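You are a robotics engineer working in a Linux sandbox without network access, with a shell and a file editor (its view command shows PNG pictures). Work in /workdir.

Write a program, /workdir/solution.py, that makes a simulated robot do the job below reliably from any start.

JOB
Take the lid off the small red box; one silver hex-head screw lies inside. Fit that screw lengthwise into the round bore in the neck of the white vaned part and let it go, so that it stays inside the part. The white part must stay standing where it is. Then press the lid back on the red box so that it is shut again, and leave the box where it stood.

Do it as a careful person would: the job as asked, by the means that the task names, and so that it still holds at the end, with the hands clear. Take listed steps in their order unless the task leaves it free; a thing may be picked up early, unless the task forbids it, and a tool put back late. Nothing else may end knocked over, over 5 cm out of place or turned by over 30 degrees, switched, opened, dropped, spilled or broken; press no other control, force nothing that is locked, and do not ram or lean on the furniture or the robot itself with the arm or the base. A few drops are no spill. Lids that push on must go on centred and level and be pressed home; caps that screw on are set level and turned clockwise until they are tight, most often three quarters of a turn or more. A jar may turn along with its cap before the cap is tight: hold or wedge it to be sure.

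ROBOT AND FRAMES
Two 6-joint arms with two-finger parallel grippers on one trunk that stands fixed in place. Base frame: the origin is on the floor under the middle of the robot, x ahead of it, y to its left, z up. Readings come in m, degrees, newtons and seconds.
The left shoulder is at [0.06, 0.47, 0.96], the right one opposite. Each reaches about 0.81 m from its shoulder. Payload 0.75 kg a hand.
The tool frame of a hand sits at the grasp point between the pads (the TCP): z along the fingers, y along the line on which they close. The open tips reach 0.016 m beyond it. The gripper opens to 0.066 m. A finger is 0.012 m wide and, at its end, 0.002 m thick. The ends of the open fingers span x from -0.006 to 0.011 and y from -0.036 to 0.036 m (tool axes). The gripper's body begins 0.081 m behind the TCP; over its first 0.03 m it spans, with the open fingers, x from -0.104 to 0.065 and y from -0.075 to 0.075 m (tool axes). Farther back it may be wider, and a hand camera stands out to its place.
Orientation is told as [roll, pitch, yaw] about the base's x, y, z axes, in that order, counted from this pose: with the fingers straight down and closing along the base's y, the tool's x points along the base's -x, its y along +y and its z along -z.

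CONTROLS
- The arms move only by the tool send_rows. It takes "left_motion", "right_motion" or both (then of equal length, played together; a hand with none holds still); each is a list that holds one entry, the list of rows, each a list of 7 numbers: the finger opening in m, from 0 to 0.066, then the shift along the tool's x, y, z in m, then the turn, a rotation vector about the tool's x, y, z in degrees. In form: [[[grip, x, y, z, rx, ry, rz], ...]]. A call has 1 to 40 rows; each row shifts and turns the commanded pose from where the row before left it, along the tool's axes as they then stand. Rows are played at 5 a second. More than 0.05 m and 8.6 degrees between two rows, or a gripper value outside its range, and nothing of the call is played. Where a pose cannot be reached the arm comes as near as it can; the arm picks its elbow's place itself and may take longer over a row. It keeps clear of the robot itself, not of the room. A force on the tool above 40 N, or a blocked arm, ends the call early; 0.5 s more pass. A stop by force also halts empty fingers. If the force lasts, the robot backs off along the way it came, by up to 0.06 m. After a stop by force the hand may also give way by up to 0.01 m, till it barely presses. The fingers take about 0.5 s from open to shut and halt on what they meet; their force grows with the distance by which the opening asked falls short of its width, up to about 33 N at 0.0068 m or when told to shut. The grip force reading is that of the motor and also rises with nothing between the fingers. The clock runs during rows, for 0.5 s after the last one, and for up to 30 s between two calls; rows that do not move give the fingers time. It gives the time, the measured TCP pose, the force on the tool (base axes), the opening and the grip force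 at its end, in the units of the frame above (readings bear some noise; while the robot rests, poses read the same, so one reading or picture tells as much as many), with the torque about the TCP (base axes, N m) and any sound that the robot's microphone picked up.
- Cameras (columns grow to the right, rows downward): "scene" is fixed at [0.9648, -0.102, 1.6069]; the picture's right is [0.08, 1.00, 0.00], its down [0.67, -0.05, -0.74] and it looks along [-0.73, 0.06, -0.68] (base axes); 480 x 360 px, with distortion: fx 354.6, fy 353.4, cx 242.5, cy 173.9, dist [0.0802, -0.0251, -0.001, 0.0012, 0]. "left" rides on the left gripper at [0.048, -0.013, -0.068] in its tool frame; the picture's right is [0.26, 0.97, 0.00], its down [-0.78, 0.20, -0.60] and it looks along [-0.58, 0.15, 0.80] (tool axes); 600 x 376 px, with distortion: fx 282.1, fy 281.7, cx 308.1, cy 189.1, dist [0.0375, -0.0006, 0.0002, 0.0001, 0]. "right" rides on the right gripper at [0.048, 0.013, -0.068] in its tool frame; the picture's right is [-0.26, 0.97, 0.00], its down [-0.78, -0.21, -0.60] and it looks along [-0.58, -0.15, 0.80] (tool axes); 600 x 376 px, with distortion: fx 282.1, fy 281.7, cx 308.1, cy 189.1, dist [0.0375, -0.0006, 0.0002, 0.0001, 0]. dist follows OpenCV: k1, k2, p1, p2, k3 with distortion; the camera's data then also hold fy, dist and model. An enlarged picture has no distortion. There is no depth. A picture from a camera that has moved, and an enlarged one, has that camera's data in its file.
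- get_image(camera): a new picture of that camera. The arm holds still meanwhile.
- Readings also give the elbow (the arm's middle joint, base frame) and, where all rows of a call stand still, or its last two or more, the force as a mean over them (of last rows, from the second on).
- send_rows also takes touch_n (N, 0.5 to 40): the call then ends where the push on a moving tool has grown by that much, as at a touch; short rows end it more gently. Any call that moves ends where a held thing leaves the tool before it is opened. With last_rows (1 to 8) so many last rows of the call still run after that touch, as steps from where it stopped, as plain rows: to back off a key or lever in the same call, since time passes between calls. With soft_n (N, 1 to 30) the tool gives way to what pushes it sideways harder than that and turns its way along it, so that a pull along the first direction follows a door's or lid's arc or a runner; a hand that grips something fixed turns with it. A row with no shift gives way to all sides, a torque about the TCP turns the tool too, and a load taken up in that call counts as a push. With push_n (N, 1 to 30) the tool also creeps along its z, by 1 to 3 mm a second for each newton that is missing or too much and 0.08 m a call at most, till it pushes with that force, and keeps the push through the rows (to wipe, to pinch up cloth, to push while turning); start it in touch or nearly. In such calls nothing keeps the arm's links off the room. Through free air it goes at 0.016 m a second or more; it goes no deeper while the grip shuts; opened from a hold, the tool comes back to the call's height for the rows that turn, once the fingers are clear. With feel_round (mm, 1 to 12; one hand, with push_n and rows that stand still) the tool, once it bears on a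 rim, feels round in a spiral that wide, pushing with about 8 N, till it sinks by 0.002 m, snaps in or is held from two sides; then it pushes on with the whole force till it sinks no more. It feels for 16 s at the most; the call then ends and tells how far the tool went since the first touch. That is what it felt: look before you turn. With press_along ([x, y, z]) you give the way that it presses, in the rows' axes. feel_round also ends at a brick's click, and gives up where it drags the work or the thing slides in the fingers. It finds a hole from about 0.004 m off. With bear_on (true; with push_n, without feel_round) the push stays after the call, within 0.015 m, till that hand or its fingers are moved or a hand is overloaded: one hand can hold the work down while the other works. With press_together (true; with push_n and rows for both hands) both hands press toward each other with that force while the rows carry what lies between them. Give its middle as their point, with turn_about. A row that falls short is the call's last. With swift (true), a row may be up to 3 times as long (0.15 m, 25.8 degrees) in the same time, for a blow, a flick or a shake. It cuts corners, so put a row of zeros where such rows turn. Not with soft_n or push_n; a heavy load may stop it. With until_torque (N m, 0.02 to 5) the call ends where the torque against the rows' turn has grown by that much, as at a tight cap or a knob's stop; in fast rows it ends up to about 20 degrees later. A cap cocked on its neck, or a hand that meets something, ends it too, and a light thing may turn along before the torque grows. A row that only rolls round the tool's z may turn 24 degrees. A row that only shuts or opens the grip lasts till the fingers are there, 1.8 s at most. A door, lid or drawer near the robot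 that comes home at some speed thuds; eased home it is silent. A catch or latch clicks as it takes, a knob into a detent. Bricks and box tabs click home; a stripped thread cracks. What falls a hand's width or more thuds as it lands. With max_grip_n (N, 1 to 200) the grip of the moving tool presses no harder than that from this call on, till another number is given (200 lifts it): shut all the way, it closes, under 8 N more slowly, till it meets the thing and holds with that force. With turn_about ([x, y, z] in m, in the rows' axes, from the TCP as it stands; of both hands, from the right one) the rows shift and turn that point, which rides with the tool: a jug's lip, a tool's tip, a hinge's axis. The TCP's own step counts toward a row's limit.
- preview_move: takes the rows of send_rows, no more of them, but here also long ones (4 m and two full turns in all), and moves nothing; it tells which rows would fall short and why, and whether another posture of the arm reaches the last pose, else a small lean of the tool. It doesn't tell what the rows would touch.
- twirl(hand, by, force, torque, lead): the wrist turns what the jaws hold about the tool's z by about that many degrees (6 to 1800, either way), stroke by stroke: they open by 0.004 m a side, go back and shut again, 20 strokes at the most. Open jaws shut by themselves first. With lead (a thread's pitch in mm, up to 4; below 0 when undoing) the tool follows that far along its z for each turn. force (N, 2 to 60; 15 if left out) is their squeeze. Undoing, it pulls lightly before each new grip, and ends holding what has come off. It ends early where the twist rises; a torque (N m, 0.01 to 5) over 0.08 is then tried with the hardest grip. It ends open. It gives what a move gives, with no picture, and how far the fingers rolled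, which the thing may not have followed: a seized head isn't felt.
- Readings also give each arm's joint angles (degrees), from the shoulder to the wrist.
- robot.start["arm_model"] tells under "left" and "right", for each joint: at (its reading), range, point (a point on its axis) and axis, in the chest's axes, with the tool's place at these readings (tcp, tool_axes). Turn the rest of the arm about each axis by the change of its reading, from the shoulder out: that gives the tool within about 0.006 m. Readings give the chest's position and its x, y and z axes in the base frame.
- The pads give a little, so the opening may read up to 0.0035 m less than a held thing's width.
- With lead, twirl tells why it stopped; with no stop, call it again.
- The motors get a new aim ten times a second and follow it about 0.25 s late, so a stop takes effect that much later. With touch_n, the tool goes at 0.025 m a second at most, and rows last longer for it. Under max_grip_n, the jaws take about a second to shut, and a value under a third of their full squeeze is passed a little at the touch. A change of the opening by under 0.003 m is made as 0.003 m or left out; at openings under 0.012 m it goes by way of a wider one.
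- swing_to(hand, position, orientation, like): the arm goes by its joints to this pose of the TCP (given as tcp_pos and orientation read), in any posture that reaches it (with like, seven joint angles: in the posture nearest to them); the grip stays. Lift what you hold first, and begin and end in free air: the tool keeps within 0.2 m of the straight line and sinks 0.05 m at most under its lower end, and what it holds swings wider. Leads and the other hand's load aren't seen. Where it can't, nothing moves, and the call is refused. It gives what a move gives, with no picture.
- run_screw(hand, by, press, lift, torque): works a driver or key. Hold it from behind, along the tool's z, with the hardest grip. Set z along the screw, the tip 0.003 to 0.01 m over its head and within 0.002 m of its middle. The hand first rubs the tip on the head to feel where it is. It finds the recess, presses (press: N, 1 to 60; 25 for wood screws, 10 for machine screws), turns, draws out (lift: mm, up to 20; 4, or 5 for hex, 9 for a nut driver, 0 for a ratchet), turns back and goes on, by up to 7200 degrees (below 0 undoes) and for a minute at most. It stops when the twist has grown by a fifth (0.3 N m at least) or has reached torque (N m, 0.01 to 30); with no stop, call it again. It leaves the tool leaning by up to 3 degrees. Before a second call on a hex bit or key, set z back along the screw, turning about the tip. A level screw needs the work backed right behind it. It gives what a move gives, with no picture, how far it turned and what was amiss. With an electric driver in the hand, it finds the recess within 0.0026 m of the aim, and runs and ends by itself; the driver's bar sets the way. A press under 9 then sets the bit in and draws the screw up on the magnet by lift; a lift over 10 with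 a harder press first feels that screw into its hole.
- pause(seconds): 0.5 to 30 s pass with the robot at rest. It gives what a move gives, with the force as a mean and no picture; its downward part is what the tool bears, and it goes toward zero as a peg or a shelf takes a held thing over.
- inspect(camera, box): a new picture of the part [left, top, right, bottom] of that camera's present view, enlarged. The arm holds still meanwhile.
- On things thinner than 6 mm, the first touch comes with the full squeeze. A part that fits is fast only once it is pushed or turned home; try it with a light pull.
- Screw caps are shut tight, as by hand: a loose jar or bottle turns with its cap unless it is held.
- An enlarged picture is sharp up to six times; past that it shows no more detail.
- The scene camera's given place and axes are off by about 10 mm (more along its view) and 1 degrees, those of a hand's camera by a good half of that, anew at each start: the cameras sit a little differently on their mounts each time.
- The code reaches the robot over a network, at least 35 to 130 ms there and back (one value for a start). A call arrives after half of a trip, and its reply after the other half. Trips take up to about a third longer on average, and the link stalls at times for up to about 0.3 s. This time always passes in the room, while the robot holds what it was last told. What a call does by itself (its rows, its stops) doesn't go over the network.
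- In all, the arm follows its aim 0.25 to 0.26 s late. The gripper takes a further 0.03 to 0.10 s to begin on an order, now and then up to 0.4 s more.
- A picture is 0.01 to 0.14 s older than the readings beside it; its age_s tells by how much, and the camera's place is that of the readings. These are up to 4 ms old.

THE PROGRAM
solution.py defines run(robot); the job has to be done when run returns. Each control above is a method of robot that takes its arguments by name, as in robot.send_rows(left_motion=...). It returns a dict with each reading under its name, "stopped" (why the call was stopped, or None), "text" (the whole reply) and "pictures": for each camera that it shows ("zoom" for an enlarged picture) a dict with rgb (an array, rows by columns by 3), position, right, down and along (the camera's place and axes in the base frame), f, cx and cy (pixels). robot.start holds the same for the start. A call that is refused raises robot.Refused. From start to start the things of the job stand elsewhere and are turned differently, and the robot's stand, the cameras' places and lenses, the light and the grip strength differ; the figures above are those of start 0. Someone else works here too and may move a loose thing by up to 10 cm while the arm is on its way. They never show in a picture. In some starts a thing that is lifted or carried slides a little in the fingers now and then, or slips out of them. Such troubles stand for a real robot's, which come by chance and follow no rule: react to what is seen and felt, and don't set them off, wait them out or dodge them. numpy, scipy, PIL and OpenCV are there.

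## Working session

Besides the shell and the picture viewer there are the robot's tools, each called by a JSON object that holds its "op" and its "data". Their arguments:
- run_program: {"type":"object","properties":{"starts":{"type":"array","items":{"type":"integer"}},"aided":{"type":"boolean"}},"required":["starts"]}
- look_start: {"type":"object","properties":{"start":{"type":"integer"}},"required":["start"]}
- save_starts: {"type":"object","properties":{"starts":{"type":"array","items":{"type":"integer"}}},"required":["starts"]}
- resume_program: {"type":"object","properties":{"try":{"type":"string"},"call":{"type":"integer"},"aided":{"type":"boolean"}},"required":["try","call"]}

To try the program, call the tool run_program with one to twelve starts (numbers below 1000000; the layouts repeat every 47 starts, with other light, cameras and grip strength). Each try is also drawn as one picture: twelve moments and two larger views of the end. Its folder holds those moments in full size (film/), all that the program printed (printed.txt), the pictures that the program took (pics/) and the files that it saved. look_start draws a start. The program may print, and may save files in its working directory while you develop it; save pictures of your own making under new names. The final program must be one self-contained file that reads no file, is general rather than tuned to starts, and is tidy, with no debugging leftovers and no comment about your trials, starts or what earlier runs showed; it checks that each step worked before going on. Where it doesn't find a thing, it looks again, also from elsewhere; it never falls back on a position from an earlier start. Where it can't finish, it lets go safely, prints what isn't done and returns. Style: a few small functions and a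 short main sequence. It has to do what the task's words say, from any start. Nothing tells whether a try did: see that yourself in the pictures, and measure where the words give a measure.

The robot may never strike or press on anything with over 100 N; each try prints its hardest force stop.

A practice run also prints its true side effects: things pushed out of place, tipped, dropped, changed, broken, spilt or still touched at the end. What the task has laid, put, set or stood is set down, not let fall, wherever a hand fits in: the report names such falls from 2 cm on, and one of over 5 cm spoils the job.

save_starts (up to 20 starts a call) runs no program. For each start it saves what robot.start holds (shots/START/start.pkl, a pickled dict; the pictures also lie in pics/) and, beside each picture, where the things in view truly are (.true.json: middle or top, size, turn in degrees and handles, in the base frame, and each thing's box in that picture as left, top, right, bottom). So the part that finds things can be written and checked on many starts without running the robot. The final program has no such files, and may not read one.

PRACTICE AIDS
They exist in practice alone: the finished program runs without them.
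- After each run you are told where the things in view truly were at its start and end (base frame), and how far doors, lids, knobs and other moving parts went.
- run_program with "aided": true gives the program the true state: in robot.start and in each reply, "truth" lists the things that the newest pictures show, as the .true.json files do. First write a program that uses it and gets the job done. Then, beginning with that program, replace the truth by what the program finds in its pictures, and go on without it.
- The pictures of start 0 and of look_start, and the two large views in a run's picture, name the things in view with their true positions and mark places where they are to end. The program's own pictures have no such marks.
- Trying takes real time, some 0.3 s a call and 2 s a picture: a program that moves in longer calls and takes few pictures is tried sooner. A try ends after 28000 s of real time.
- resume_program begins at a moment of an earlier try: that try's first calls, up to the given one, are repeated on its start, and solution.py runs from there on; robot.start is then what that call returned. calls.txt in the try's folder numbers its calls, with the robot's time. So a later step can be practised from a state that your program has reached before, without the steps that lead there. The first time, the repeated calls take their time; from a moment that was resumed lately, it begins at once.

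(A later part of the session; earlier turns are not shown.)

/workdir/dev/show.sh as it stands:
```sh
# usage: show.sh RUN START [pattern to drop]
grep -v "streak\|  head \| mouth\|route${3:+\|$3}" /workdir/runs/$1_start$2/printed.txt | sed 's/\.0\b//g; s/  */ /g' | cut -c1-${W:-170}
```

{"op": "run_program", "data": {"starts": [0,1,4,6,20,27], "aided": true}}

```text
start 0: the program ran to its end; ended at 404 s after 159 calls; force stops 0; side effects: none; picture: runs/110_start0/film.png
truly, at the start (base frame, m): parts box middle [0.43, 0.073, 0.802], turned -90.0 degrees; calibration master middle [0.367, 0.327, 0.86], turned 79.0 degrees; parts box lid middle [0.43, 0.073, 0.835], turned -90.0 degrees; wing nut middle [0.37, 0.423, 0.79], turned -90.0 degrees
truly, at the end (base frame, m): parts box middle [0.428, 0.073, 0.802], turned -90.0 degrees; calibration master middle [0.367, 0.327, 0.86], turned 79.0 degrees; wing nut middle [0.37, 0.423, 0.79], turned -90.0 degrees; parts box lid middle [0.428, 0.073, 0.835], turned -90.0 degrees
.0 y-88 t0) L(512.0 205.0 790.0 y-59 t0) S(369.0 325.0 942.0 y-133 t74) W(367.0 327.0 860.0 y79 t0)
100   released 0.0263 B(437.0 82.0 802.0 y-88 t0) L(512.0 205.0 790.0 y-59 t0) S(369.0 325.0 835.0 y-94 t91) W(367.0 327.0 860.0 y79 t0)
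101   released 0.0 B(437.0 82.0 802.0 y-88 t0) L(512.0 205.0 790.0 y-59 t0) S(369.0 325.0 835.0 y-94 t91) W(367.0 327.0 860.0 y79 t0)
105    mouth [365.7 328.2 941.7] 0.69 0.47
105    clutter [2, 0, 0, 0]
105 done fit_screw B(437.0 82.0 802.0 y-88 t0) L(512.0 205.0 790.0 y-59 t0) S~(369.0 325.0 835.0 y-94 t91) W(367.0 327.0 860.0 y79 t0)
106     route left 2
108   located box left [0.7 0.2] 0.3 [ 0.   0.3  0.1  0.5 -0.2 -0. ] ('off', array([-5.1, -2.1]))
110    mouth [365.5 326.1 937.8] 0.24 0.49
110     route left 2
112   located lid left [0.9 0.4] 0.4 [ 0.   0.2  0.1  0.3 -0.  -0. ] ('off', array([-3.8, -3. ]))
119   gripped lid 0.0488 B(437.0 82.0 802.0 y-88 t0) L(514.0 206.0 790.0 y-59 t0) S~(369.0 325.0 835.0 y-94 t91) W(367.0 327.0 860.0 y79 t0)
120     route left 2
122 held lid [ 1.6  0.1 -0.4] [-0.3  0.4  0.1] [0.1 0.1 0.1]
125   over box [-2.5  1.7  3.7] B(437.0 82.0 802.0 y-88 t0) L(434.0 84.0 841.0 y-88 t1) S~(369.0 3
127   press 5 B(438.0 82.0 802.0 y-88 t0) L(437.0 82.0 836.0 y-88 t1) S~(369.0 3
128   press 9 B(438.0 82.0 802.0 y-88 t0) L(437.0 82.0 836.0 y-88 t1) S~(369.0 3
   TEXT 129 heard: snap
129   press 13 B(436.0 83.0 802.0 y-88 t0) L(436.0 83.0 835.0 y-88 t0) S~(369.0 3
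132 done put_lid_on B(436.0 81.0 802.0 y-88 t0) L(436.0 81.0 835.0 y-88 t0) S~(369.0 325.0 835.0 y-94 t91) W(367.0 327.0 860.0 y79 t0)
132     route left 2
133     route left 2
135   located box left [-1.1  0.5] 0.4 [-0.   0.1  0.1  0.4  0.2 -0. ] ('off', array([-5.2, -0.6]))
135     route left 2
136 carry left [-7.  -7.5] -2
136     route left 2
138   located box left [0.8 0.4] -0.0 [ 0.   0.1  0.1  0.2  0.1 -0. ] ('off', array([-4.4, -0.2]))
145   gripped lid 0.0488 B(436.0 82.0 803.0 y-88 t0) L(436.0 82.0 835.0 y-88 t0) S~(369.0 325.0 835.0 y-94 t91) W(367.0 327.0 860.0 y79 t0)
152     route left 3
154     route left 2
156   located box left [-1.6  0.2] -0.0 [-0.   0.1  0.1  0.4  0.3  0. ] ('off', array([-5.8,  0.2]))
156 done put_box_back B(428.0 73.0 802.0 y-90 t0) L(428.0 73.0 835.0 y-90 t0) S~(369.0 325.0 835.0 y-94 t91) W(367.0 327.0 860.0 y79 t0)
157     route left 3
159 done clear_hands B(428.0 73.0 802.0 y-90 t0) L(428.0 73.0 835.0 y-90 t0) S~(369.0 325.0 835.0 y-94 t91) W(367.0 327.0 860.0 y79 t0)
cpu 18 sim 403.5 calls 159

start 1: the program ran to its end; ended at 475 s after 190 calls; force stops 0; side effects: none; picture: runs/110_start1/film.png
truly, at the start (base frame, m): parts box middle [0.38, -0.11, 0.802], turned -90.0 degrees; calibration master middle [0.433, 0.131, 0.86], turned 160.0 degrees; parts box lid middle [0.38, -0.11, 0.835], turned -90.0 degrees; wing nut middle [0.32, 0.24, 0.79], turned -90.0 degrees; swirler casting middle [0.56, -0.135, 0.86], turned 170.0 degrees; swirler casting middle [0.57, 0.005, 0.86], turned -170.0 degrees
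truly, at the end (base frame, m): parts box middle [0.382, -0.106, 0.802], turned -90.0 degrees; calibration master middle [0.45, 0.145, 0.86], turned 155.0 degrees; wing nut middle [0.32, 0.24, 0.79], turned -90.0 degrees; parts box lid middle [0.382, -0.106, 0.835], turned -90.0 degrees
.3] 0.86 0.65
121    mouth [447.7 143.4 941.3] 0.6 0.57
124   over bore 0.028 B(387.0 -114.0 802.0 y-89 t0) L~(381.0 -268.0 790.0 y-90 t0) S(449.0 153.0 995.0 y60 t87) W(450.0 145.0 860.0 y155 t0)
126   in bore 0.0085 [-0.6 -0.4 -2.9] B(387.0 -114.0 802.0 y-89 t0) L(381.0 -268.0 790.0 y-90 t0) S(450.0 150.0 952.0 y59 t87) W(450.0 145.0 860.0 y155 t0)
128   released 0.0265 B(387.0 -114.0 802.0 y-89 t0) L(381.0 -268.0 790.0 y-90 t0) S(452.0 147.0 834.0 y-16 t94) W(450.0 145.0 860.0 y155 t0)
129   released 0.0 B(387.0 -114.0 802.0 y-89 t0) L(381.0 -268.0 790.0 y-90 t0) S(452.0 147.0 834.0 y-9 t94) W(450.0 145.0 860.0 y155 t0)
133    mouth [448.4 143.4 940.9] 0.58 0.59
133    clutter [14, 2, 0, 0]
133 done fit_screw B(387.0 -114.0 802.0 y-89 t0) L(381.0 -268.0 790.0 y-90 t0) S~(452.0 147.0 834.0 y-9 t94) W(450.0 145.0 860.0 y155 t0)
133     route right 2
138   located box right [ 4.9 -1.8] -0.5 [ 0.1  0.1  0.1 -1.1 -0.  -0. ] ('off', array([ 3.2, -5. ]))
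140   located lid right [-2.8 -3.8] -0.0 [ 0.  -0.2 -0.  -0.4  0.6 -0. ] ('off', array([-2.4, -4.9]))
147   gripped lid 0.049 B(387.0 -114.0 802.0 y-89 t0) L(384.0 -269.0 790.0 y-90 t0) S~(452.0 147.0 834.0 y-9 t94) W(450.0 145.0 860.0 y155 t0)
148     route right 2
150 held lid [ 1.7  0.2 -0.3] [-0.2  0.4  0.3] [0.1 0.2 0.3]
153   over box [0.7 0.9 4.7] B(387.0 -114.0 802.0 y-89 t0) L(390.0 -113.0 842.0 y-89 t1) S~(452
155   press 5 B(388.0 -114.0 802.0 y-88 t0) L(387.0 -115.0 836.0 y-89 t1) S~(452
   TEXT 156 heard: snap
156   press 9 B(387.0 -115.0 802.0 y-88 t0) L(387.0 -115.0 835.0 y-88 t1) S~(452
159 done put_lid_on B(386.0 -123.0 802.0 y-87 t0) L(386.0 -123.0 835.0 y-87 t0) S~(452.0 147.0 834.0 y-9 t94) W(450.0 145.0 860.0 y155 t0)
164   located box right [ -5.6 -10. ] 0.8 [ 0.  -0.1  0.1 -0.4  0.6  0. ] ('off', array([-1.5, -6. ]))
166 carry right [-3.9 17.2] -3
169   located box right [ 1.5 -0.6] 0.0 [ 0.  -0.2  0.1 -0.8  0.6 -0. ] ('off', array([ 0. , -6.7]))
176   gripped lid 0.049 B(387.0 -123.0 803.0 y-87 t0) L(387.0 -123.0 836.0 y-88 t0) S~(452.0 147.0 834.0 y-9 t94) W(450.0 145.0 860.0 y155 t0)
187   located box right [1.2 3.4] -0.0 [-0.  -0.1 -0.  -0.2  0.1 -0. ] ('off', array([-0.2, -2.5]))
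187 done put_box_back B(382.0 -106.0 802.0 y-90 t0) L(382.0 -106.0 835.0 y-90 t0) S~(452.0 147.0 834.0 y-9 t94) W(450.0 145.0 860.0 y155 t0)
190 done clear_hands B(382.0 -106.0 802.0 y-90 t0) L(382.0 -106.0 835.0 y-90 t0) S~(452.0 147.0 834.0 y-9 t94) W(450.0 145.0 860.0 y155 t0)
cpu 11 sim 475.1 calls 190

start 4: the program ran to its end; ended at 466 s after 196 calls; force stops 0; side effects: none; picture: runs/110_start4/film.png
truly, at the start (base frame, m): parts box middle [0.43, -0.064, 0.802], turned -90.0 degrees; calibration master middle [0.486, 0.24, 0.86], turned 27.0 degrees; parts box lid middle [0.43, -0.064, 0.835], turned -90.0 degrees; wing nut middle [0.37, 0.286, 0.79], turned -90.0 degrees; data plug middle [0.6, 0.326, 1.226], turned -120.0 degrees; swirler casting middle [0.61, -0.085, 0.86], turned 170.0 degrees; green data cable middle [0.604, 0.391, 1.241]
truly, at the end (base frame, m): parts box middle [0.429, -0.062, 0.802], turned -90.0 degrees; calibration master middle [0.535, 0.323, 0.86], turned 28.0 degrees; data plug middle [0.6, 0.326, 1.226], turned -120.0 degrees; green data cable middle [0.604, 0.391, 1.241]; wing nut middle [0.37, 0.286, 0.79], turned -90.0 degrees; parts box lid middle [0.429, -0.062, 0.835], turned -90.0 degrees

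135   over bore 0.028 B(440.0 -69.0 802.0 y-69 t0) L(357.0 -170.0 790.0 y-70 t0) S(531.0 324.0 980.0 y3 t97) W(535.0 323.0 860.0 y28 t0)
137   in bore 0.0158 [ 0.1 -0.7 -0.5] B(440.0 -69.0 802.0 y-69 t0) L(357.0 -170.0 790.0 y-70 t0) S(533.0 323.0 940.0 y3 t97) W(535.0 323.0 860.0 y28 t0)
   TEXT 139 heard: thud
139   released 0.0259 B(440.0 -69.0 802.0 y-69 t0) L(357.0 -170.0 790.0 y-70 t0) S(536.0 322.0 835.0 y-6 t92) W(535.0 323.0 860.0 y28 t0)
140   released 0.0 B(440.0 -69.0 802.0 y-69 t0) L(357.0 -170.0 790.0 y-70 t0) S(536.0 322.0 835.0 y-6 t92) W(535.0 323.0 860.0 y28 t0)
144    mouth [532.8 328.3 937.3] 0.79 0.53
144    clutter [27, 1, 0, 0]
144 done fit_screw B(440.0 -69.0 802.0 y-69 t0) L(357.0 -170.0 790.0 y-70 t0) S(536.0 322.0 835.0 y-6 t92) W(535.0 323.0 860.0 y28 t0)
148   located box right [-1.   3.2] 0.7 [-0.   0.   0.1  0.   0.2  0. ] ('off', array([-1.9,  2.3]))
150   located lid right [3.4 0.9] 0.1 [ 0.  -0.2 -0.  -0.3  0.3  0. ] ('off', array([0.2, 1.2]))
157   gripped lid 0.049 B(440.0 -69.0 802.0 y-69 t0) L(356.0 -170.0 790.0 y-70 t0) S~(536.0 322.0 835.0 y-6 t92) W(535.0 323.0 860.0 y28 t0)
158     route right 2
160 held lid [ 0.3  0.2 -0.2] [-0.4 -0.3  0.2] [0.1 0.1 0.3]
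163   over box [-0.2 -0.3  2.8] B(440.0 -69.0 802.0 y-69 t0) L(439.0 -70.0 841.0 y-69 t0) S~(536.0
165   press 5 B(439.0 -69.0 802.0 y-69 t0) L(438.0 -70.0 836.0 y-69 t0) S~(536.0
166   press 9 B(439.0 -69.0 802.0 y-69 t0) L(438.0 -70.0 836.0 y-69 t0) S~(536.0
   TEXT 167 heard: snap
167   press 13 B(438.0 -70.0 802.0 y-69 t0) L(438.0 -70.0 835.0 y-69 t0) S~(536.0
170 done put_lid_on B(439.0 -70.0 802.0 y-69 t0) L(439.0 -70.0 835.0 y-69 t0) S~(536.0 322.0 835.0 y-6 t92) W(535.0 323.0 860.0 y28 t0)
173   located box right [-0.4 -0.3] -0.0 [-0.  -0.1  0.  -0.1  0.2 -0. ] ('off', array([-1.3,  3. ]))
174 carry right [-9.5  6.5] -21
176   located box right [-0.9  0.3] -0.1 [-0.  -0.1  0.   0.1  0.3  0. ] ('off', array([-2.3,  3.3]))
183   gripped lid 0.049 B(438.0 -70.0 803.0 y-69 t0) L(438.0 -70.0 836.0 y-70 t0) S~(536.0 322.0 835.0 y-6 t92) W(535.0 323.0 860.0 y28 t0)
193   located box right [-0.8  1. ] -0.0 [-0.  -0.1  0.  -0.   0.2  0. ] ('off', array([-1.7,  2.6]))
193 done put_box_back B(429.0 -62.0 802.0 y-90 t0) L(429.0 -62.0 835.0 y-90 t0) S~(536.0 322.0 835.0 y-6 t92) W(535.0 323.0 860.0 y28 t0)
196 done clear_hands B(429.0 -62.0 802.0 y-90 t0) L(429.0 -62.0 835.0 y-90 t0) S~(536.0 322.0 835.0 y-6 t92) W(535.0 323.0 860.0 y28 t0)
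cpu 24 sim 465.7 calls 196

start 6: the program ran to its end; ended at 426 s after 160 calls; force stops 0; side effects: none; picture: runs/110_start6/film.png
truly, at the start (base frame, m): parts box middle [0.43, -0.024, 0.802], turned -90.0 degrees; calibration master middle [0.465, 0.121, 0.86], turned -125.0 degrees; parts box lid middle [0.43, -0.024, 0.835], turned -90.0 degrees; data plug middle [0.6, 0.176, 1.226], turned -120.0 degrees; green data cable middle [0.604, 0.241, 1.241]; wing nut middle [0.37, 0.326, 0.79], turned -90.0 degrees; swirler casting middle [0.62, -0.095, 0.86], turned -170.0 degrees
truly, at the end (base frame, m): parts box middle [0.432, -0.019, 0.802], turned -94.0 degrees; calibration master middle [0.465, 0.121, 0.86], turned -125.0 degrees; green data cable middle [0.604, 0.241, 1.241]; data plug middle [0.6, 0.176, 1.226], turned -120.0 degrees
truly, parts that move: spray can button slides from 0 (shut) to 4 (open) mm: -0 at the start, -0 to -0 on the way, -0 at the end
109 t78) W(465.0 121.0 860.0 y-125 t0)
108   in bore 0.0183 [-0.9  0.3 -2.3] B(434.0 -17.0 802.0 y-94 t0) L(333.0 116.0 790.0 y-89 t0) S(464.0 126.0 941.0 y-109 t78) W(465.0 121.0 860.0 y-125 t0)
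110   released 0.0264 B(434.0 -17.0 802.0 y-94 t0) L(333.0 116.0 790.0 y-89 t0) S(462.0 117.0 835.0 y-104 t84) W(465.0 121.0 860.0 y-125 t0)
111   released 0.0 B(434.0 -17.0 802.0 y-94 t0) L(333.0 116.0 790.0 y-89 t0) S(462.0 117.0 835.0 y-104 t84) W(465.0 121.0 860.0 y-125 t0)
115    mouth [467.  124.2 936.4] 0.63 0.52
115    clutter [17, 4, 0, 0]
115 done fit_screw B(434.0 -17.0 802.0 y-94 t0) L(333.0 116.0 790.0 y-89 t0) S~(462.0 117.0 835.0 y-104 t84) W(465.0 121.0 860.0 y-125 t0)
115     route right 2
119    mouth [468.6 122.3 936. ] 0.23 0.78
121   located box left [-0.6  1.7] -1.1 [ 0.   0.1 -0.1 -0.2 -0.2  0. ] ('off', array([4. , 0.5]))
123    mouth [469.2 122.6 936.9] 0.58 0.6
125   located lid left [ 8.1 -7.6] -0.5 [ 0.   0.1 -0.2 -1.1 -0.6  0.2] ('off', array([ 8.4, -1.8]))
132   gripped lid 0.049 B(434.0 -17.0 802.0 y-94 t0) L(333.0 113.0 791.0 y-89 t0) S~(462.0 117.0 835.0 y-104 t84) W(465.0 121.0 860.0 y-125 t0)
133     route left 2
136 held lid [ -5.3   0.1 -10.2] [ 0.2 -1.   0.2] [0.1 0.1 0.2]
139   over box [-1.2 -0.5  3.3] B(434.0 -17.0 802.0 y-94 t0) L(432.0 -18.0 841.0 y-94 t0) S~(462.0
141   press 5 B(434.0 -17.0 802.0 y-94 t0) L(432.0 -17.0 836.0 y-94 t0) S~(462.0
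142   press 9 B(434.0 -17.0 802.0 y-94 t0) L(432.0 -17.0 836.0 y-95 t0) S~(462.0
143   press 13 B(434.0 -17.0 802.0 y-94 t0) L(431.0 -17.0 836.0 y-95 t0) S~(462.0
147   over box [0.  0.2 3.7] B(434.0 -17.0 802.0 y-94 t0) L(436.0 -18.0 843.0 y-94 t0) S~(462.0
149   press 5 B(434.0 -16.0 802.0 y-94 t0) L(435.0 -18.0 836.0 y-94 t0) S~(462.0
150   press 9 B(433.0 -16.0 802.0 y-94 t0) L(435.0 -18.0 836.0 y-94 t0) S~(462.0
   TEXT 151 heard: snap
151   press 13 B(434.0 -17.0 802.0 y-94 t0) L(434.0 -17.0 835.0 y-94 t0) S~(462.0
154 done put_lid_on B(432.0 -19.0 802.0 y-94 t0) L(432.0 -19.0 835.0 y-94 t0) S~(462.0 117.0 835.0 y-104 t84) W(465.0 121.0 860.0 y-125 t0)
154     route left 2
157   located box right [-1.4 -1.1] 0.7 [-0.  -0.2 -0.1 -0.  -0.   0. ] ('off', array([4.6, 1.3]))
157 done put_box_back B(432.0 -19.0 802.0 y-94 t0) L(432.0 -19.0 835.0 y-94 t0) S~(462.0 117.0 835.0 y-104 t84) W(465.0 121.0 860.0 y-125 t0)
160 done clear_hands B(432.0 -19.0 802.0 y-94 t0) L~(432.0 -19.0 835.0 y-94 t0) S~(462.0 117.0 835.0 y-104 t84) W(465.0 121.0 860.0 y-125 t0)
cpu 13 sim 425.9 calls 160

start 20: the program ran to its end; ended at 830 s after 418 calls; force stops 0; side effects: none; picture: runs/110_start20/film.png
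truly, at the start (base frame, m): parts box middle [0.38, -0.098, 0.802], turned -90.0 degrees; calibration master middle [0.377, 0.101, 0.86], turned 51.0 degrees; parts box lid middle [0.38, -0.098, 0.835], turned -90.0 degrees; data plug middle [0.55, 0.276, 1.226], turned -120.0 degrees; camera box data socket middle [0.579, 0.259, 1.226], slid to -0.0 (shut 0.0, open 0.0); trigger plug middle [0.559, 0.281, 1.268], turned -120.0 degrees; wing nut middle [0.32, 0.252, 0.79], turned -90.0 degrees; camera box trigger socket middle [0.587, 0.265, 1.268], slid to 0.0 (shut 0.0, open 0.0); green data cable middle [0.554, 0.341, 1.241]; swirler casting middle [0.57, 0.005, 0.86], turned -170.0 degrees; grey trigger cable middle [0.554, 0.332, 1.27]; swirler casting middle [0.56, -0.135, 0.86], turned 170.0 degrees
truly, at the end (base frame, m): parts box middle [0.383, -0.057, 0.802], turned -107.0 degrees; calibration master middle [0.313, 0.161, 0.86], turned 50.0 degrees; green data cable middle [0.554, 0.341, 1.241]; data plug middle [0.55, 0.276, 1.226], turned -120.0 degrees; grey trigger cable middle [0.554, 0.332, 1.27]; trigger plug middle [0.559, 0.281, 1.268], turned -120.0 degrees; camera box data socket middle [0.579, 0.259, 1.226], slid to -0.0 (shut 0.0, open 0.0); wing nut middle [0.32, 0.252, 0.79], turned -90.0 degrees; camera box trigger socket middle [0.587, 0.265, 1.268], slid to 0.0 (shut 0.0, open 0.0)
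truly, parts that move: camera box data socket slides from 0 (shut) to 0 (open) mm: -0 at the start, -0 to -0 on the way, -0 at the end; camera box trigger socket slides from 0 (shut) to 0 (open) mm: 0 at the start, 0 to 0 on the way, 0 at the end; spray can button slides from 0 (shut) to 4 (open) mm: -0 at the start, -0 to -0 on the way, -0 at the end
70.0 75.0 790.0 y-132 t0) S~(314.0 157.0 834.0 y-105 t94) W(313.0 161.0 860.0 y50 t0)
406     caution 0.6 no hand reaches both the lid and the box
406     caution 0.3 no hand reaches both the lid and the box
put_lid_on: no hand reaches both the lid and the box
406      B(383.0 -57.0 802.0 y-107 t0) L~(370.0 75.0 790.0 y-132 t0) S~(314.0 157.0 834.0 y-105 t94) W(313.0 161.0 860.0 y50 t0)
408 done clear_hands B(383.0 -57.0 802.0 y-107 t0) L~(370.0 75.0 790.0 y-132 t0) S~(314.0 157.0 834.0 y-105 t94) W(313.0 161.0 860.0 y50 t0)
408     caution 0.6 no hand reaches both the lid and the box
408     caution 0.3 no hand reaches both the lid and the box
put_lid_on: no hand reaches both the lid and the box
408      B(383.0 -57.0 802.0 y-107 t0) L~(370.0 75.0 790.0 y-132 t0) S~(314.0 157.0 834.0 y-105 t94) W(313.0 161.0 860.0 y50 t0)
410 done clear_hands B(383.0 -57.0 802.0 y-107 t0) L~(370.0 75.0 790.0 y-132 t0) S~(314.0 157.0 834.0 y-105 t94) W(313.0 161.0 860.0 y50 t0)
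410     caution 0.6 no hand reaches both the lid and the box
410     caution 0.3 no hand reaches both the lid and the box
put_lid_on: no hand reaches both the lid and the box
410      B(383.0 -57.0 802.0 y-107 t0) L~(370.0 75.0 790.0 y-132 t0) S~(314.0 157.0 834.0 y-105 t94) W(313.0 161.0 860.0 y50 t0)
412 done clear_hands B(383.0 -57.0 802.0 y-107 t0) L~(370.0 75.0 790.0 y-132 t0) S~(314.0 157.0 834.0 y-105 t94) W(313.0 161.0 860.0 y50 t0)
412     caution 0.6 no hand reaches both the lid and the box
412     caution 0.3 no hand reaches both the lid and the box
put_lid_on: no hand reaches both the lid and the box
412      B(383.0 -57.0 802.0 y-107 t0) L~(370.0 75.0 790.0 y-132 t0) S~(314.0 157.0 834.0 y-105 t94) W(313.0 161.0 860.0 y50 t0)
414 done clear_hands B(383.0 -57.0 802.0 y-107 t0) L~(370.0 75.0 790.0 y-132 t0) S~(314.0 157.0 834.0 y-105 t94) W(313.0 161.0 860.0 y50 t0)
414     caution 0.6 no hand reaches both the lid and the box
414     caution 0.3 no hand reaches both the lid and the box
put_lid_on: no hand reaches both the lid and the box
414      B(383.0 -57.0 802.0 y-107 t0) L~(370.0 75.0 790.0 y-132 t0) S~(314.0 157.0 834.0 y-105 t94) W(313.0 161.0 860.0 y50 t0)
416 done clear_hands B(383.0 -57.0 802.0 y-107 t0) L~(370.0 75.0 790.0 y-132 t0) S~(314.0 157.0 834.0 y-105 t94) W(313.0 161.0 860.0 y50 t0)
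Not done: put_lid_on
418 done clear_hands B(383.0 -57.0 802.0 y-107 t0) L~(370.0 75.0 790.0 y-132 t0) S~(314.0 157.0 834.0 y-105 t94) W(313.0 161.0 860.0 y50 t0)
cpu 42 sim 829.8 calls 418

start 27: the program ran to its end; ended at 770 s after 329 calls; force stops 0; side effects: red box was pushed out of place; picture: runs/110_start27/film.png
truly, at the start (base frame, m): parts box middle [0.545, -0.05, 0.802], turned -90.0 degrees; calibration master middle [0.43, 0.162, 0.86], turned 73.0 degrees; parts box lid middle [0.545, -0.05, 0.835], turned -90.0 degrees; data plug middle [0.65, 0.276, 1.226], turned -120.0 degrees
truly, at the end (base frame, m): parts box middle [0.513, -0.009, 0.802], turned -111.0 degrees; calibration master middle [0.43, 0.162, 0.86], turned 73.0 degrees; green data cable middle [0.654, 0.341, 1.241]; data plug middle [0.65, 0.276, 1.226], turned -120.0 degrees; grey trigger cable middle [0.654, 0.332, 1.27]; trigger plug middle [0.659, 0.281, 1.268], turned -120.0 degrees
truly, parts that move: camera box data socket slides from 0 (shut) to 0 (open) mm: -0 at the start, -0 to -0 on the way, -0 at the end
 y73 t0)
301 done clear_hands B(513.0 -9.0 802.0 y-111 t0) L~(513.0 -9.0 835.0 y-111 t0) S~(430.0 162.0 834.0 y-168 t94) W(430.0 162.0 860.0 y73 t0)
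301     route left 2
304   located box left [-0.7 -0.2] 0.1 [-0.   0.2 -0.  -0.3 -0.3 -0. ] ('off', array([4.6, 1.8]))
304     route left 3
306     caution 0.6 no hand can carry the box
306     caution 0.3 no hand can carry the box
put_box_back: no hand can carry the box
306      B(513.0 -9.0 802.0 y-111 t0) L~(513.0 -9.0 835.0 y-111 t0) S~(430.0 162.0 834.0 y-168 t94) W(430.0 162.0 860.0 y73 t0)
308 done clear_hands B(513.0 -9.0 802.0 y-111 t0) L~(513.0 -9.0 835.0 y-111 t0) S~(430.0 162.0 834.0 y-168 t94) W(430.0 162.0 860.0 y73 t0)
308     route left 2
311   located box left [ 0.8 -0.8] -0.1 [ 0.   0.2 -0.1 -0.3 -0.5 -0. ] ('off', array([5.4, 1. ]))
311     route left 2
313     caution 0.6 no hand can carry the box
313     caution 0.3 no hand can carry the box
put_box_back: no hand can carry the box
313      B(513.0 -9.0 802.0 y-111 t0) L~(513.0 -9.0 835.0 y-111 t0) S~(430.0 162.0 834.0 y-168 t94) W(430.0 162.0 860.0 y73 t0)
315 done clear_hands B(513.0 -9.0 802.0 y-111 t0) L~(513.0 -9.0 835.0 y-111 t0) S~(430.0 162.0 834.0 y-168 t94) W(430.0 162.0 860.0 y73 t0)
315     route left 3
318   located box left [-0.7  1. ] 0.0 [ 0.   0.2 -0.  -0.3 -0.3 -0. ] ('off', array([4.7, 1.9]))
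318     route left 2
320     caution 0.6 no hand can carry the box
320     caution 0.3 no hand can carry the box
put_box_back: no hand can carry the box
320      B(513.0 -9.0 802.0 y-111 t0) L~(513.0 -9.0 835.0 y-111 t0) S~(430.0 162.0 834.0 y-168 t94) W(430.0 162.0 860.0 y73 t0)
322 done clear_hands B(513.0 -9.0 802.0 y-111 t0) L~(513.0 -9.0 835.0 y-111 t0) S~(430.0 162.0 834.0 y-168 t94) W(430.0 162.0 860.0 y73 t0)
322     route left 2
324   located box left [-3.8  0.9] 0.7 [-0.  -0.1  0.1  0.4  0.4  0. ] ('off', array([0.9, 2.8]))
324     route left 3
325     caution 0.6 no hand can carry the box
325     caution 0.3 no hand can carry the box
put_box_back: no hand can carry the box
325      B(513.0 -9.0 802.0 y-111 t0) L~(513.0 -9.0 835.0 y-111 t0) S~(430.0 162.0 834.0 y-168 t94) W(430.0 162.0 860.0 y73 t0)
327 done clear_hands B(513.0 -9.0 802.0 y-111 t0) L~(513.0 -9.0 835.0 y-111 t0) S~(430.0 162.0 834.0 y-168 t94) W(430.0 162.0 860.0 y73 t0)
Not done: put_box_back
329 done clear_hands B(513.0 -9.0 802.0 y-111 t0) L~(513.0 -9.0 835.0 y-111 t0) S~(430.0 162.0 834.0 y-168 t94) W(430.0 162.0 860.0 y73 t0)
cpu 24 sim 770.0 calls 329
```

```bash
cd /workdir && W=190 bash dev/show.sh 110 20 "done clear\|^ *[0-9]* B(" | head -130
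```

```text
 44 calibrated 10 1.34 [-0.1 0. -0.3 1.7 -0.7 4. ] [-0.5 -0.2 0.4 -0.3 0.9 1.7]
 44 done survey B(380 -98 802 y-90 t0) L(380 -98 835 y-90 t0) W(377 101 860 y51 t0)
 44 carry right [0. 0.] -20
 48 located box right [-2. 0.] -0 [-0. -0.1 0. 0.5 0.2 -0. ] ('off', array([-2.8, -3.1]))
 55 gripped lid 0.0488 B(381 -97 802 y-90 t0) L(381 -97 835 y-90 t0) W(313 161 860 y50 t0)
 63 plan left [ 29.6 27.7 138.8 -44.5 -60. -80.1] 70
take_lid_off: the white part has been moved
 66 B(383 -97 802 y-110 t0) L(383 -97 835 y-110 t0) W(313 161 860 y50 t0)
 70 plan left [ 29.6 27.7 138.8 -44.5 -60. -80.1] 70
 74 located box left [2.4 2. ] 0.1 [ 0.1 -0.2 0.1 0.2 0.3 -0.1] ('off', array([-1.5, -2.1]))
 81 gripped lid 0.0488 B(382 -98 803 y-109 t0) L(382 -98 836 y-109 t0) W(313 161 860 y50 t0)
 84 located box right [-2.8 -1.8] 1.2 [-0. -0.2 0.2 -0.1 0.7 0.1] ('off', array([-4.3, -1.9]))
 90 pry from B(384 -100 810 y-108 t0) L(384 -100 843 y-108 t0) W(313 161 860 y50 t0)
 91 pry 5 0 4 [ 1.2 1.1 -2.3] B(384 -100 810 y-109 t1) L(384 -100 843 y-109 t1) W(
 92 pry 8 0 4 [ 2.9 2.9 -5. ] B(386 -99 811 y-108 t0) L(386 -99 844 y-108 t0) W(31
 93 pry 9 0 4 [ 7.5 2.2 -5.4] B(390 -96 812 y-108 t0) L(390 -96 845 y-108 t0) W(31
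 94 pry 9 0 3 [ 9.5 1.7 -5.1] B(392 -95 812 y-108 t0) L(392 -95 845 y-108 t0) W(31
 95 pry 9 14 0 [14.9 11.9 -3.5] B(398 -91 813 y-108 t1) L(397 -92 846 y-108 t1) W(31
 96 pry 9 -28 0 [ 19.3 -13.6 4.3] B(402 -88 813 y-108 t1) L(402 -88 846 y-108 t1) W(31
 97 pry 9 14 0 [21.7 -5.5 2.4] B(404 -86 813 y-108 t1) L(404 -87 846 y-108 t1) W(31
 98 pry 9 0 -12 [22.4 -2.7 -5. ] B(405 -86 813 y-108 t2) L(404 -86 846 y-108 t2) W(31
 99 pry 9 0 12 [22.3 -2.3 -5.1] B(405 -86 813 y-108 t2) L(404 -86 846 y-108 t2) W(31
105 pry from B(386 -100 815 y-108 t1) L(385 -100 848 y-108 t1) W(313 161 860 y50 t0)
106 pry 5 0 4 [ 1.3 -0.2 -0.3] B(386 -100 815 y-109 t1) L(386 -100 848 y-109 t1) W(
107 pry 8 0 4 [ 4.4 -0.6 -0.7] B(387 -98 815 y-109 t0) L(387 -98 848 y-109 t0) W(31
108 pry 9 0 4 [ 5.7 -1.3 -0.7] B(388 -97 815 y-109 t0) L(388 -97 847 y-109 t0) W(31
109 pry 9 0 3 [ 7.3 -0.3 -0.1] B(390 -96 815 y-109 t0) L(390 -96 848 y-109 t0) W(31
110 pry 9 14 0 [11.9 10. 0. ] B(394 -93 815 y-109 t1) L(394 -93 848 y-109 t1) W(31
111 pry 9 -28 0 [ 16.5 -11.4 7.2] B(401 -89 816 y-108 t1) L(400 -90 849 y-108 t1) W(31
112 pry 9 14 0 [19.3 -4.3 5.6] B(403 -87 816 y-108 t1) L(403 -88 849 y-108 t1) W(31
113 pry 9 0 -12 [20.8 -1.8 -0.9] B(404 -86 816 y-108 t2) L(403 -87 849 y-108 t2) W(31
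114 pry 9 0 12 [20.5 -1. -0.8] B(404 -86 816 y-108 t2) L(403 -87 848 y-108 t2) W(31
120 pry from B(384 -102 817 y-109 t1) L(384 -102 850 y-109 t1) W(313 161 860 y50 t0)
121 pry 5 0 4 [ 2. 0.7 -1. ] B(384 -102 817 y-109 t1) L(384 -102 850 y-109 t1) W(
122 pry 8 0 4 [ 4.1 1.2 -2.6] B(386 -100 817 y-109 t1) L(386 -100 850 y-109 t1) W(
123 pry 9 0 4 [ 6.5 0.3 -2.3] B(388 -99 817 y-109 t1) L(388 -99 850 y-109 t1) W(31
124 pry 9 0 3 [ 9. 0.1 -2.2] B(390 -97 818 y-109 t1) L(390 -97 850 y-109 t1) W(31
125 pry 9 14 0 [14.3 12. -2.2] B(396 -94 818 y-109 t1) L(396 -94 851 y-109 t1) W(31
126 pry 9 -28 0 [ 18.8 -13.3 6.3] B(401 -90 818 y-108 t1) L(401 -90 851 y-108 t1) W(31
127 pry 9 14 0 [21.3 -5.3 4.2] B(403 -88 819 y-108 t2) L(403 -89 851 y-108 t2) W(31
128 pry 9 0 -12 [21.9 -2.5 -2.7] B(404 -88 819 y-108 t2) L(403 -88 851 y-108 t2) W(31
129 pry 9 0 12 [21.9 -2. -2.6] B(404 -88 818 y-108 t2) L(403 -88 851 y-108 t2) W(31
135 pry from B(386 -101 819 y-109 t1) L(385 -101 852 y-109 t1) W(313 161 860 y50 t0)
136 pry 5 0 4 [ 2.5 -1.4 1. ] B(386 -101 819 y-109 t1) L(385 -101 852 y-109 t1) W(
137 pry 8 0 4 [ 5.1 -0.3 1.2] B(388 -100 819 y-109 t1) L(387 -99 852 y-109 t1) W(3
138 pry 9 0 4 [8.4 1.3 1.7] B(391 -97 819 y-109 t1) L(391 -97 852 y-109 t1) W(31
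139 pry 9 0 3 [11. 2. 3.4] B(394 -96 820 y-108 t1) L(394 -96 853 y-108 t1) W(31
140 pry 9 14 0 [16.4 11.7 4.6] B(400 -92 820 y-108 t1) L(399 -92 853 y-108 t1) W(31
141 pry 9 -28 0 [ 20.9 -13.9 13.3] B(404 -88 820 y-108 t2) L(403 -89 853 y-108 t2) W(31
142 pry 9 14 0 [22.7 -6.2 11. ] B(406 -87 820 y-108 t2) L(405 -87 853 y-108 t2) W(31
143 pry 9 0 -12 [23.7 -3.3 4.2] B(407 -86 820 y-108 t2) L(406 -87 853 y-108 t2) W(31
144 pry 9 0 12 [23.1 -1.6 1.4] B(406 -87 820 y-108 t2) L(405 -87 853 y-108 t2) W(31
take_lid_off: the lid did not come off
146 B(383 -103 820 y-109 t1) L(383 -102 853 y-109 t1) W(313 161 860 y50 t0)
159 plan left [ 28.2 27.8 138.4 -47.4 -60.3 -79.3] 70
164 located box left [2.4 1.8] -0.6 [ 0. -0.2 0.2 0.5 0.7 -0.1] ('off', array([-2.9, 0.7]))
171 gripped lid 0.0488 B(387 -100 802 y-110 t0) L(387 -100 835 y-110 t0) W(313 161 860 y50 t0)
174 located box right [3.5 0.1] -0.2 [ 0. -0.7 0.3 -0.1 1.3 0.3] ('off', array([-3.4, -3.2]))
180 pry from B(390 -101 810 y-110 t0) L(390 -100 842 y-110 t0) W(313 161 860 y50 t0)
181 pry 5 0 4 [ 1.5 0.2 -1.2] B(390 -101 810 y-110 t0) L(390 -101 843 y-110 t0) W(
182 pry 8 0 4 [ 4.2 0.8 -0.4] B(393 -99 811 y-109 t0) L(393 -99 843 y-109 t0) W(31
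 TEXT 183 heard: pop
183 pry 9 0 4 [12. 1.5 5.5] B(398 -92 802 y-109 t0) L(390 -101 844 y-110 t0) W(3
186 lifted B(398 -92 802 y-109 t0) L(389 -102 874 y-110 t0) W(313 161 860 y50 t0)
192 laid lid [180. 220.] B(398 -92 802 y-109 t0) L(572 125 790 y-109 t0) W(313 161 860 y50 t0)
195 done take_lid_off B(398 -92 802 y-109 t0) L(572 124 790 y-109 t0) W(313 161 860 y50 t0)
199 screw True [1.3 7.2] -1.5 B(398 -92 802 y-109 t0) L(572 124 790 y-109 t0) S(401 -85 793 y-109 t0) W(313 161 860 y50 t0)
203 located box right [ 6.4 -3.9] 0.5 [ 0.1 0.1 0.1 -0.7 0. -0. ] ('off', array([ 0.2, -6.1]))
210 at screw right 0.021 0 [-1. 2.9 2.9] B(398 -92 802 y-109 t0) L(572 124 790 y-109 t0) S(401 -85 793 y-109 t0) W(313 161 860 y50 t0)
212 gripped screw 0.0166 B(398 -91 802 y-109 t0) L(572 124 790 y-109 t0) S(401 -85 793 y-111 t12) W(313 161 860 y50 t0)
 TEXT 213 stopped in row 7 (right hand): the held thing left the tool; the commanded pose is now the measured one
fit_screw: stopped in row 7 (right hand): the held thing left the tool; the commanded pose is now the measured one
213 B(398 -91 802 y-109 t0) L(572 124 790 y-109 t0) S(390 -77 791 y-108 t60) W(313 161 860 y50 t0)
220 screw True [-10. 10.1] 2.7 B(398 -91 802 y-109 t0) L(572 124 790 y-109 t0) S(390 -77 791 y-108 t60) W(313 161 860 y50 t0)
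223 located box right [ 2.6 -1.1] 0.6 [ 0. 0.1 -0. -0.4 -0.2 -0. ] ('off', array([ 0.3, -4. ]))
230 at screw right 0.025579073196624058 0.14 [ 0. 0.3 -0.7] B(398 -90 802 y-109 t0) L(572 124 790 y-109 t0) S(389 -76 791 y-108 t60) W(313 161 860 y50 t0)
232 gripped screw 0.0176 B(398 -90 802 y-109 t0) L(572 124 790 y-109 t0) S(390 -76 794 y-111 t61) W(313 161 860 y50 t0)
 TEXT 234 stopped in row 4 (right hand): the held thing left the tool; the commanded pose is now the measured one
fit_screw: stopped in row 4 (right hand): the held thing left the tool; the commanded pose is now the measured one
234 B(400 -78 802 y-112 t0) L(572 124 790 y-109 t0) S(398 -71 793 y-133 t0) W(313 161 860 y50 t0)
240 screw True [-4. 6.] -21.2 B(400 -78 802 y-112 t0) L(572 124 790 y-109 t0) S(398 -71 793 y-133 t0) W(313 161 860 y50 t0)
243 located box right [ 3.7 -2.1] 0.8 [ 0. 0.2 0. 0.2 -0.1 -0. ] ('off', array([-2. , -2.4]))
250 at screw right -0.014420926803375943 0.14 [ 0.8 -1. -1.3] B(400 -78 802 y-112 t0) L(572 124 790 y-109 t0) S(398 -71 793 y-133 t0) W(313 161 860 y50 t0)
252 gripped screw 0.0084 B(400 -78 802 y-112 t0) L(572 124 790 y-109 t0) S(397 -70 793 y-135 t0) W(313 161 860 y50 t0)
260 over bore 0.028 B(400 -78 802 y-112 t0) L(572 124 790 y-109 t0) S(312 165 983 y89 t83) W(313 161 860 y50 t0)
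262 in bore 0.0084 [ 0.6 -1.1 -2. ] B(400 -78 802 y-112 t0) L(572 124 790 y-109 t0) S(312 161 939 y85 t82) W(313 161 860 y50 t0)
264 released 0.0264 B(400 -78 802 y-112 t0) L(572 124 790 y-109 t0) S(314 157 834 y-105 t94) W(313 161 860 y50 t0)
265 released 0 B(400 -78 802 y-112 t0) L(572 124 790 y-109 t0) S(314 157 834 y-105 t94) W(313 161 860 y50 t0)
269 clutter [12, 0, 0, 0]
269 done fit_screw B(400 -78 802 y-112 t0) L(572 124 790 y-109 t0) S~(314 157 834 y-105 t94) W(313 161 860 y50 t0)
276 located box left [ 1.6 -0.5] -0.3 [ 0. 0.2 0.1 -0. -0.1 0. ] ('off', array([-0.5, -2.9]))
280 located lid left [ 6. -1.5] 0.1 [ 0. -0.1 0.1 -0. 0.3 -0. ] ('off', array([ 1.2, -2.9]))
287 gripped lid 0.0488 B(400 -78 802 y-112 t0) L(575 126 790 y-109 t0) S~(314 157 834 y-105 t94) W(313 161 860 y50 t0)
291 held lid [-0.9 0. -2. ] [-0.3 1.5 0. ] [0.1 0.1 0.3]
294 over box [-0.8 -1.3 7.5] B(399 -77 802 y-112 t0) L(399 -79 845 y-112 t1) S~(314
296 press 5 B(398 -77 802 y-112 t0) L(401 -77 835 y-112 t0) S~(314
297 press 9 B(398 -77 802 y-112 t0) L(401 -77 835 y-112 t0) S~(314
298 press 13 B(397 -76 802 y-112 t0) L(400 -76 835 y-112 t0) S~(314
302 over box [-1.5 3.3 1.1] B(396 -74 802 y-112 t0) L(401 -75 839 y-112 t1) S~(314
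304 press 5 B(395 -73 802 y-112 t0) L(401 -77 835 y-112 t0) S~(314
305 press 9 B(395 -73 802 y-112 t0) L(401 -76 835 y-112 t0) S~(314
306 press 13 B(395 -73 802 y-112 t0) L(401 -76 835 y-111 t0) S~(314
310 over box [ 0.5 -1. 5.6] B(394 -72 802 y-112 t0) L(398 -78 841 y-113 t1) S~(314
312 press 5 B(394 -73 802 y-111 t0) L(398 -77 835 y-112 t0) S~(314
313 press 9 B(394 -73 802 y-111 t0) L(397 -77 835 y-112 t0) S~(314
314 press 13 B(394 -72 802 y-111 t0) L(397 -77 835 y-112 t0) S~(314
318 over box [0.2 1. 5.2] B(394 -72 802 y-111 t0) L(401 -74 841 y-112 t0) S~(314
320 press 5 B(393 -71 802 y-110 t0) L(400 -76 835 y-112 t0) S~(314
321 press 9 B(393 -71 802 y-110 t0) L(400 -75 835 y-112 t0) S~(314
322 press 13 B(393 -71 802 y-110 t0) L(400 -75 835 y-112 t0) S~(314
326 over box [-1.2 -0.5 4.9] B(393 -71 802 y-110 t0) L(398 -80 840 y-112 t0) S~(314
328 press 5 B(394 -72 802 y-110 t0) L(401 -80 835 y-112 t0) S~(314
329 press 9 B(393 -72 802 y-110 t0) L(400 -79 835 y-112 t0) S~(314
330 press 13 B(393 -72 802 y-110 t0) L(400 -79 835 y-112 t0) S~(314
334 over box [0.6 0.8 4.6] B(392 -71 802 y-110 t0) L(405 -78 840 y-112 t1) S~(314
336 press 5 B(392 -70 802 y-110 t0) L(405 -80 835 y-113 t0) S~(314
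337 press 9 B(392 -70 802 y-109 t0) L(405 -80 835 y-112 t0) S~(314
338 press 13 B(391 -69 802 y-109 t0) L(405 -79 835 y-112 t0) S~(314
342 over box [-0.1 0.6 3.3] B(390 -68 802 y-109 t0) L(395 -75 839 y-112 t1) S~(314
344 press 5 B(391 -67 802 y-109 t0) L(395 -73 835 y-112 t0) S~(314
345 press 9 B(390 -66 802 y-109 t0) L(394 -72 835 y-111 t0) S~(314
346 press 13 B(390 -66 802 y-108 t0) L(394 -72 835 y-111 t0) S~(314
350 over box [ 0. -0. 6.1] B(390 -65 802 y-108 t0) L(404 -76 842 y-112 t0) S~(314
352 press 5 B(389 -64 802 y-108 t0) L(404 -75 835 y-112 t0) S~(314
353 press 9 B(389 -64 802 y-108 t0) L(403 -75 835 y-112 t0) S~(314
354 press 13 B(388 -64 802 y-108 t0) L(403 -74 835 y-112 t0) S~(314
358 over box [ 0.7 -1.5 5.4] B(388 -63 802 y-108 t0) L(402 -82 838 y-113 t1) S~(314
360 press 5 B(387 -61 802 y-107 t0) L(401 -79 835 y-112 t0) S~(314
361 press 9 B(386 -61 802 y-107 t0) L(401 -79 835 y-112 t0) S~(314
362 press 13 B(386 -61 802 y-107 t0) L(400 -79 835 y-112 t0) S~(314
```

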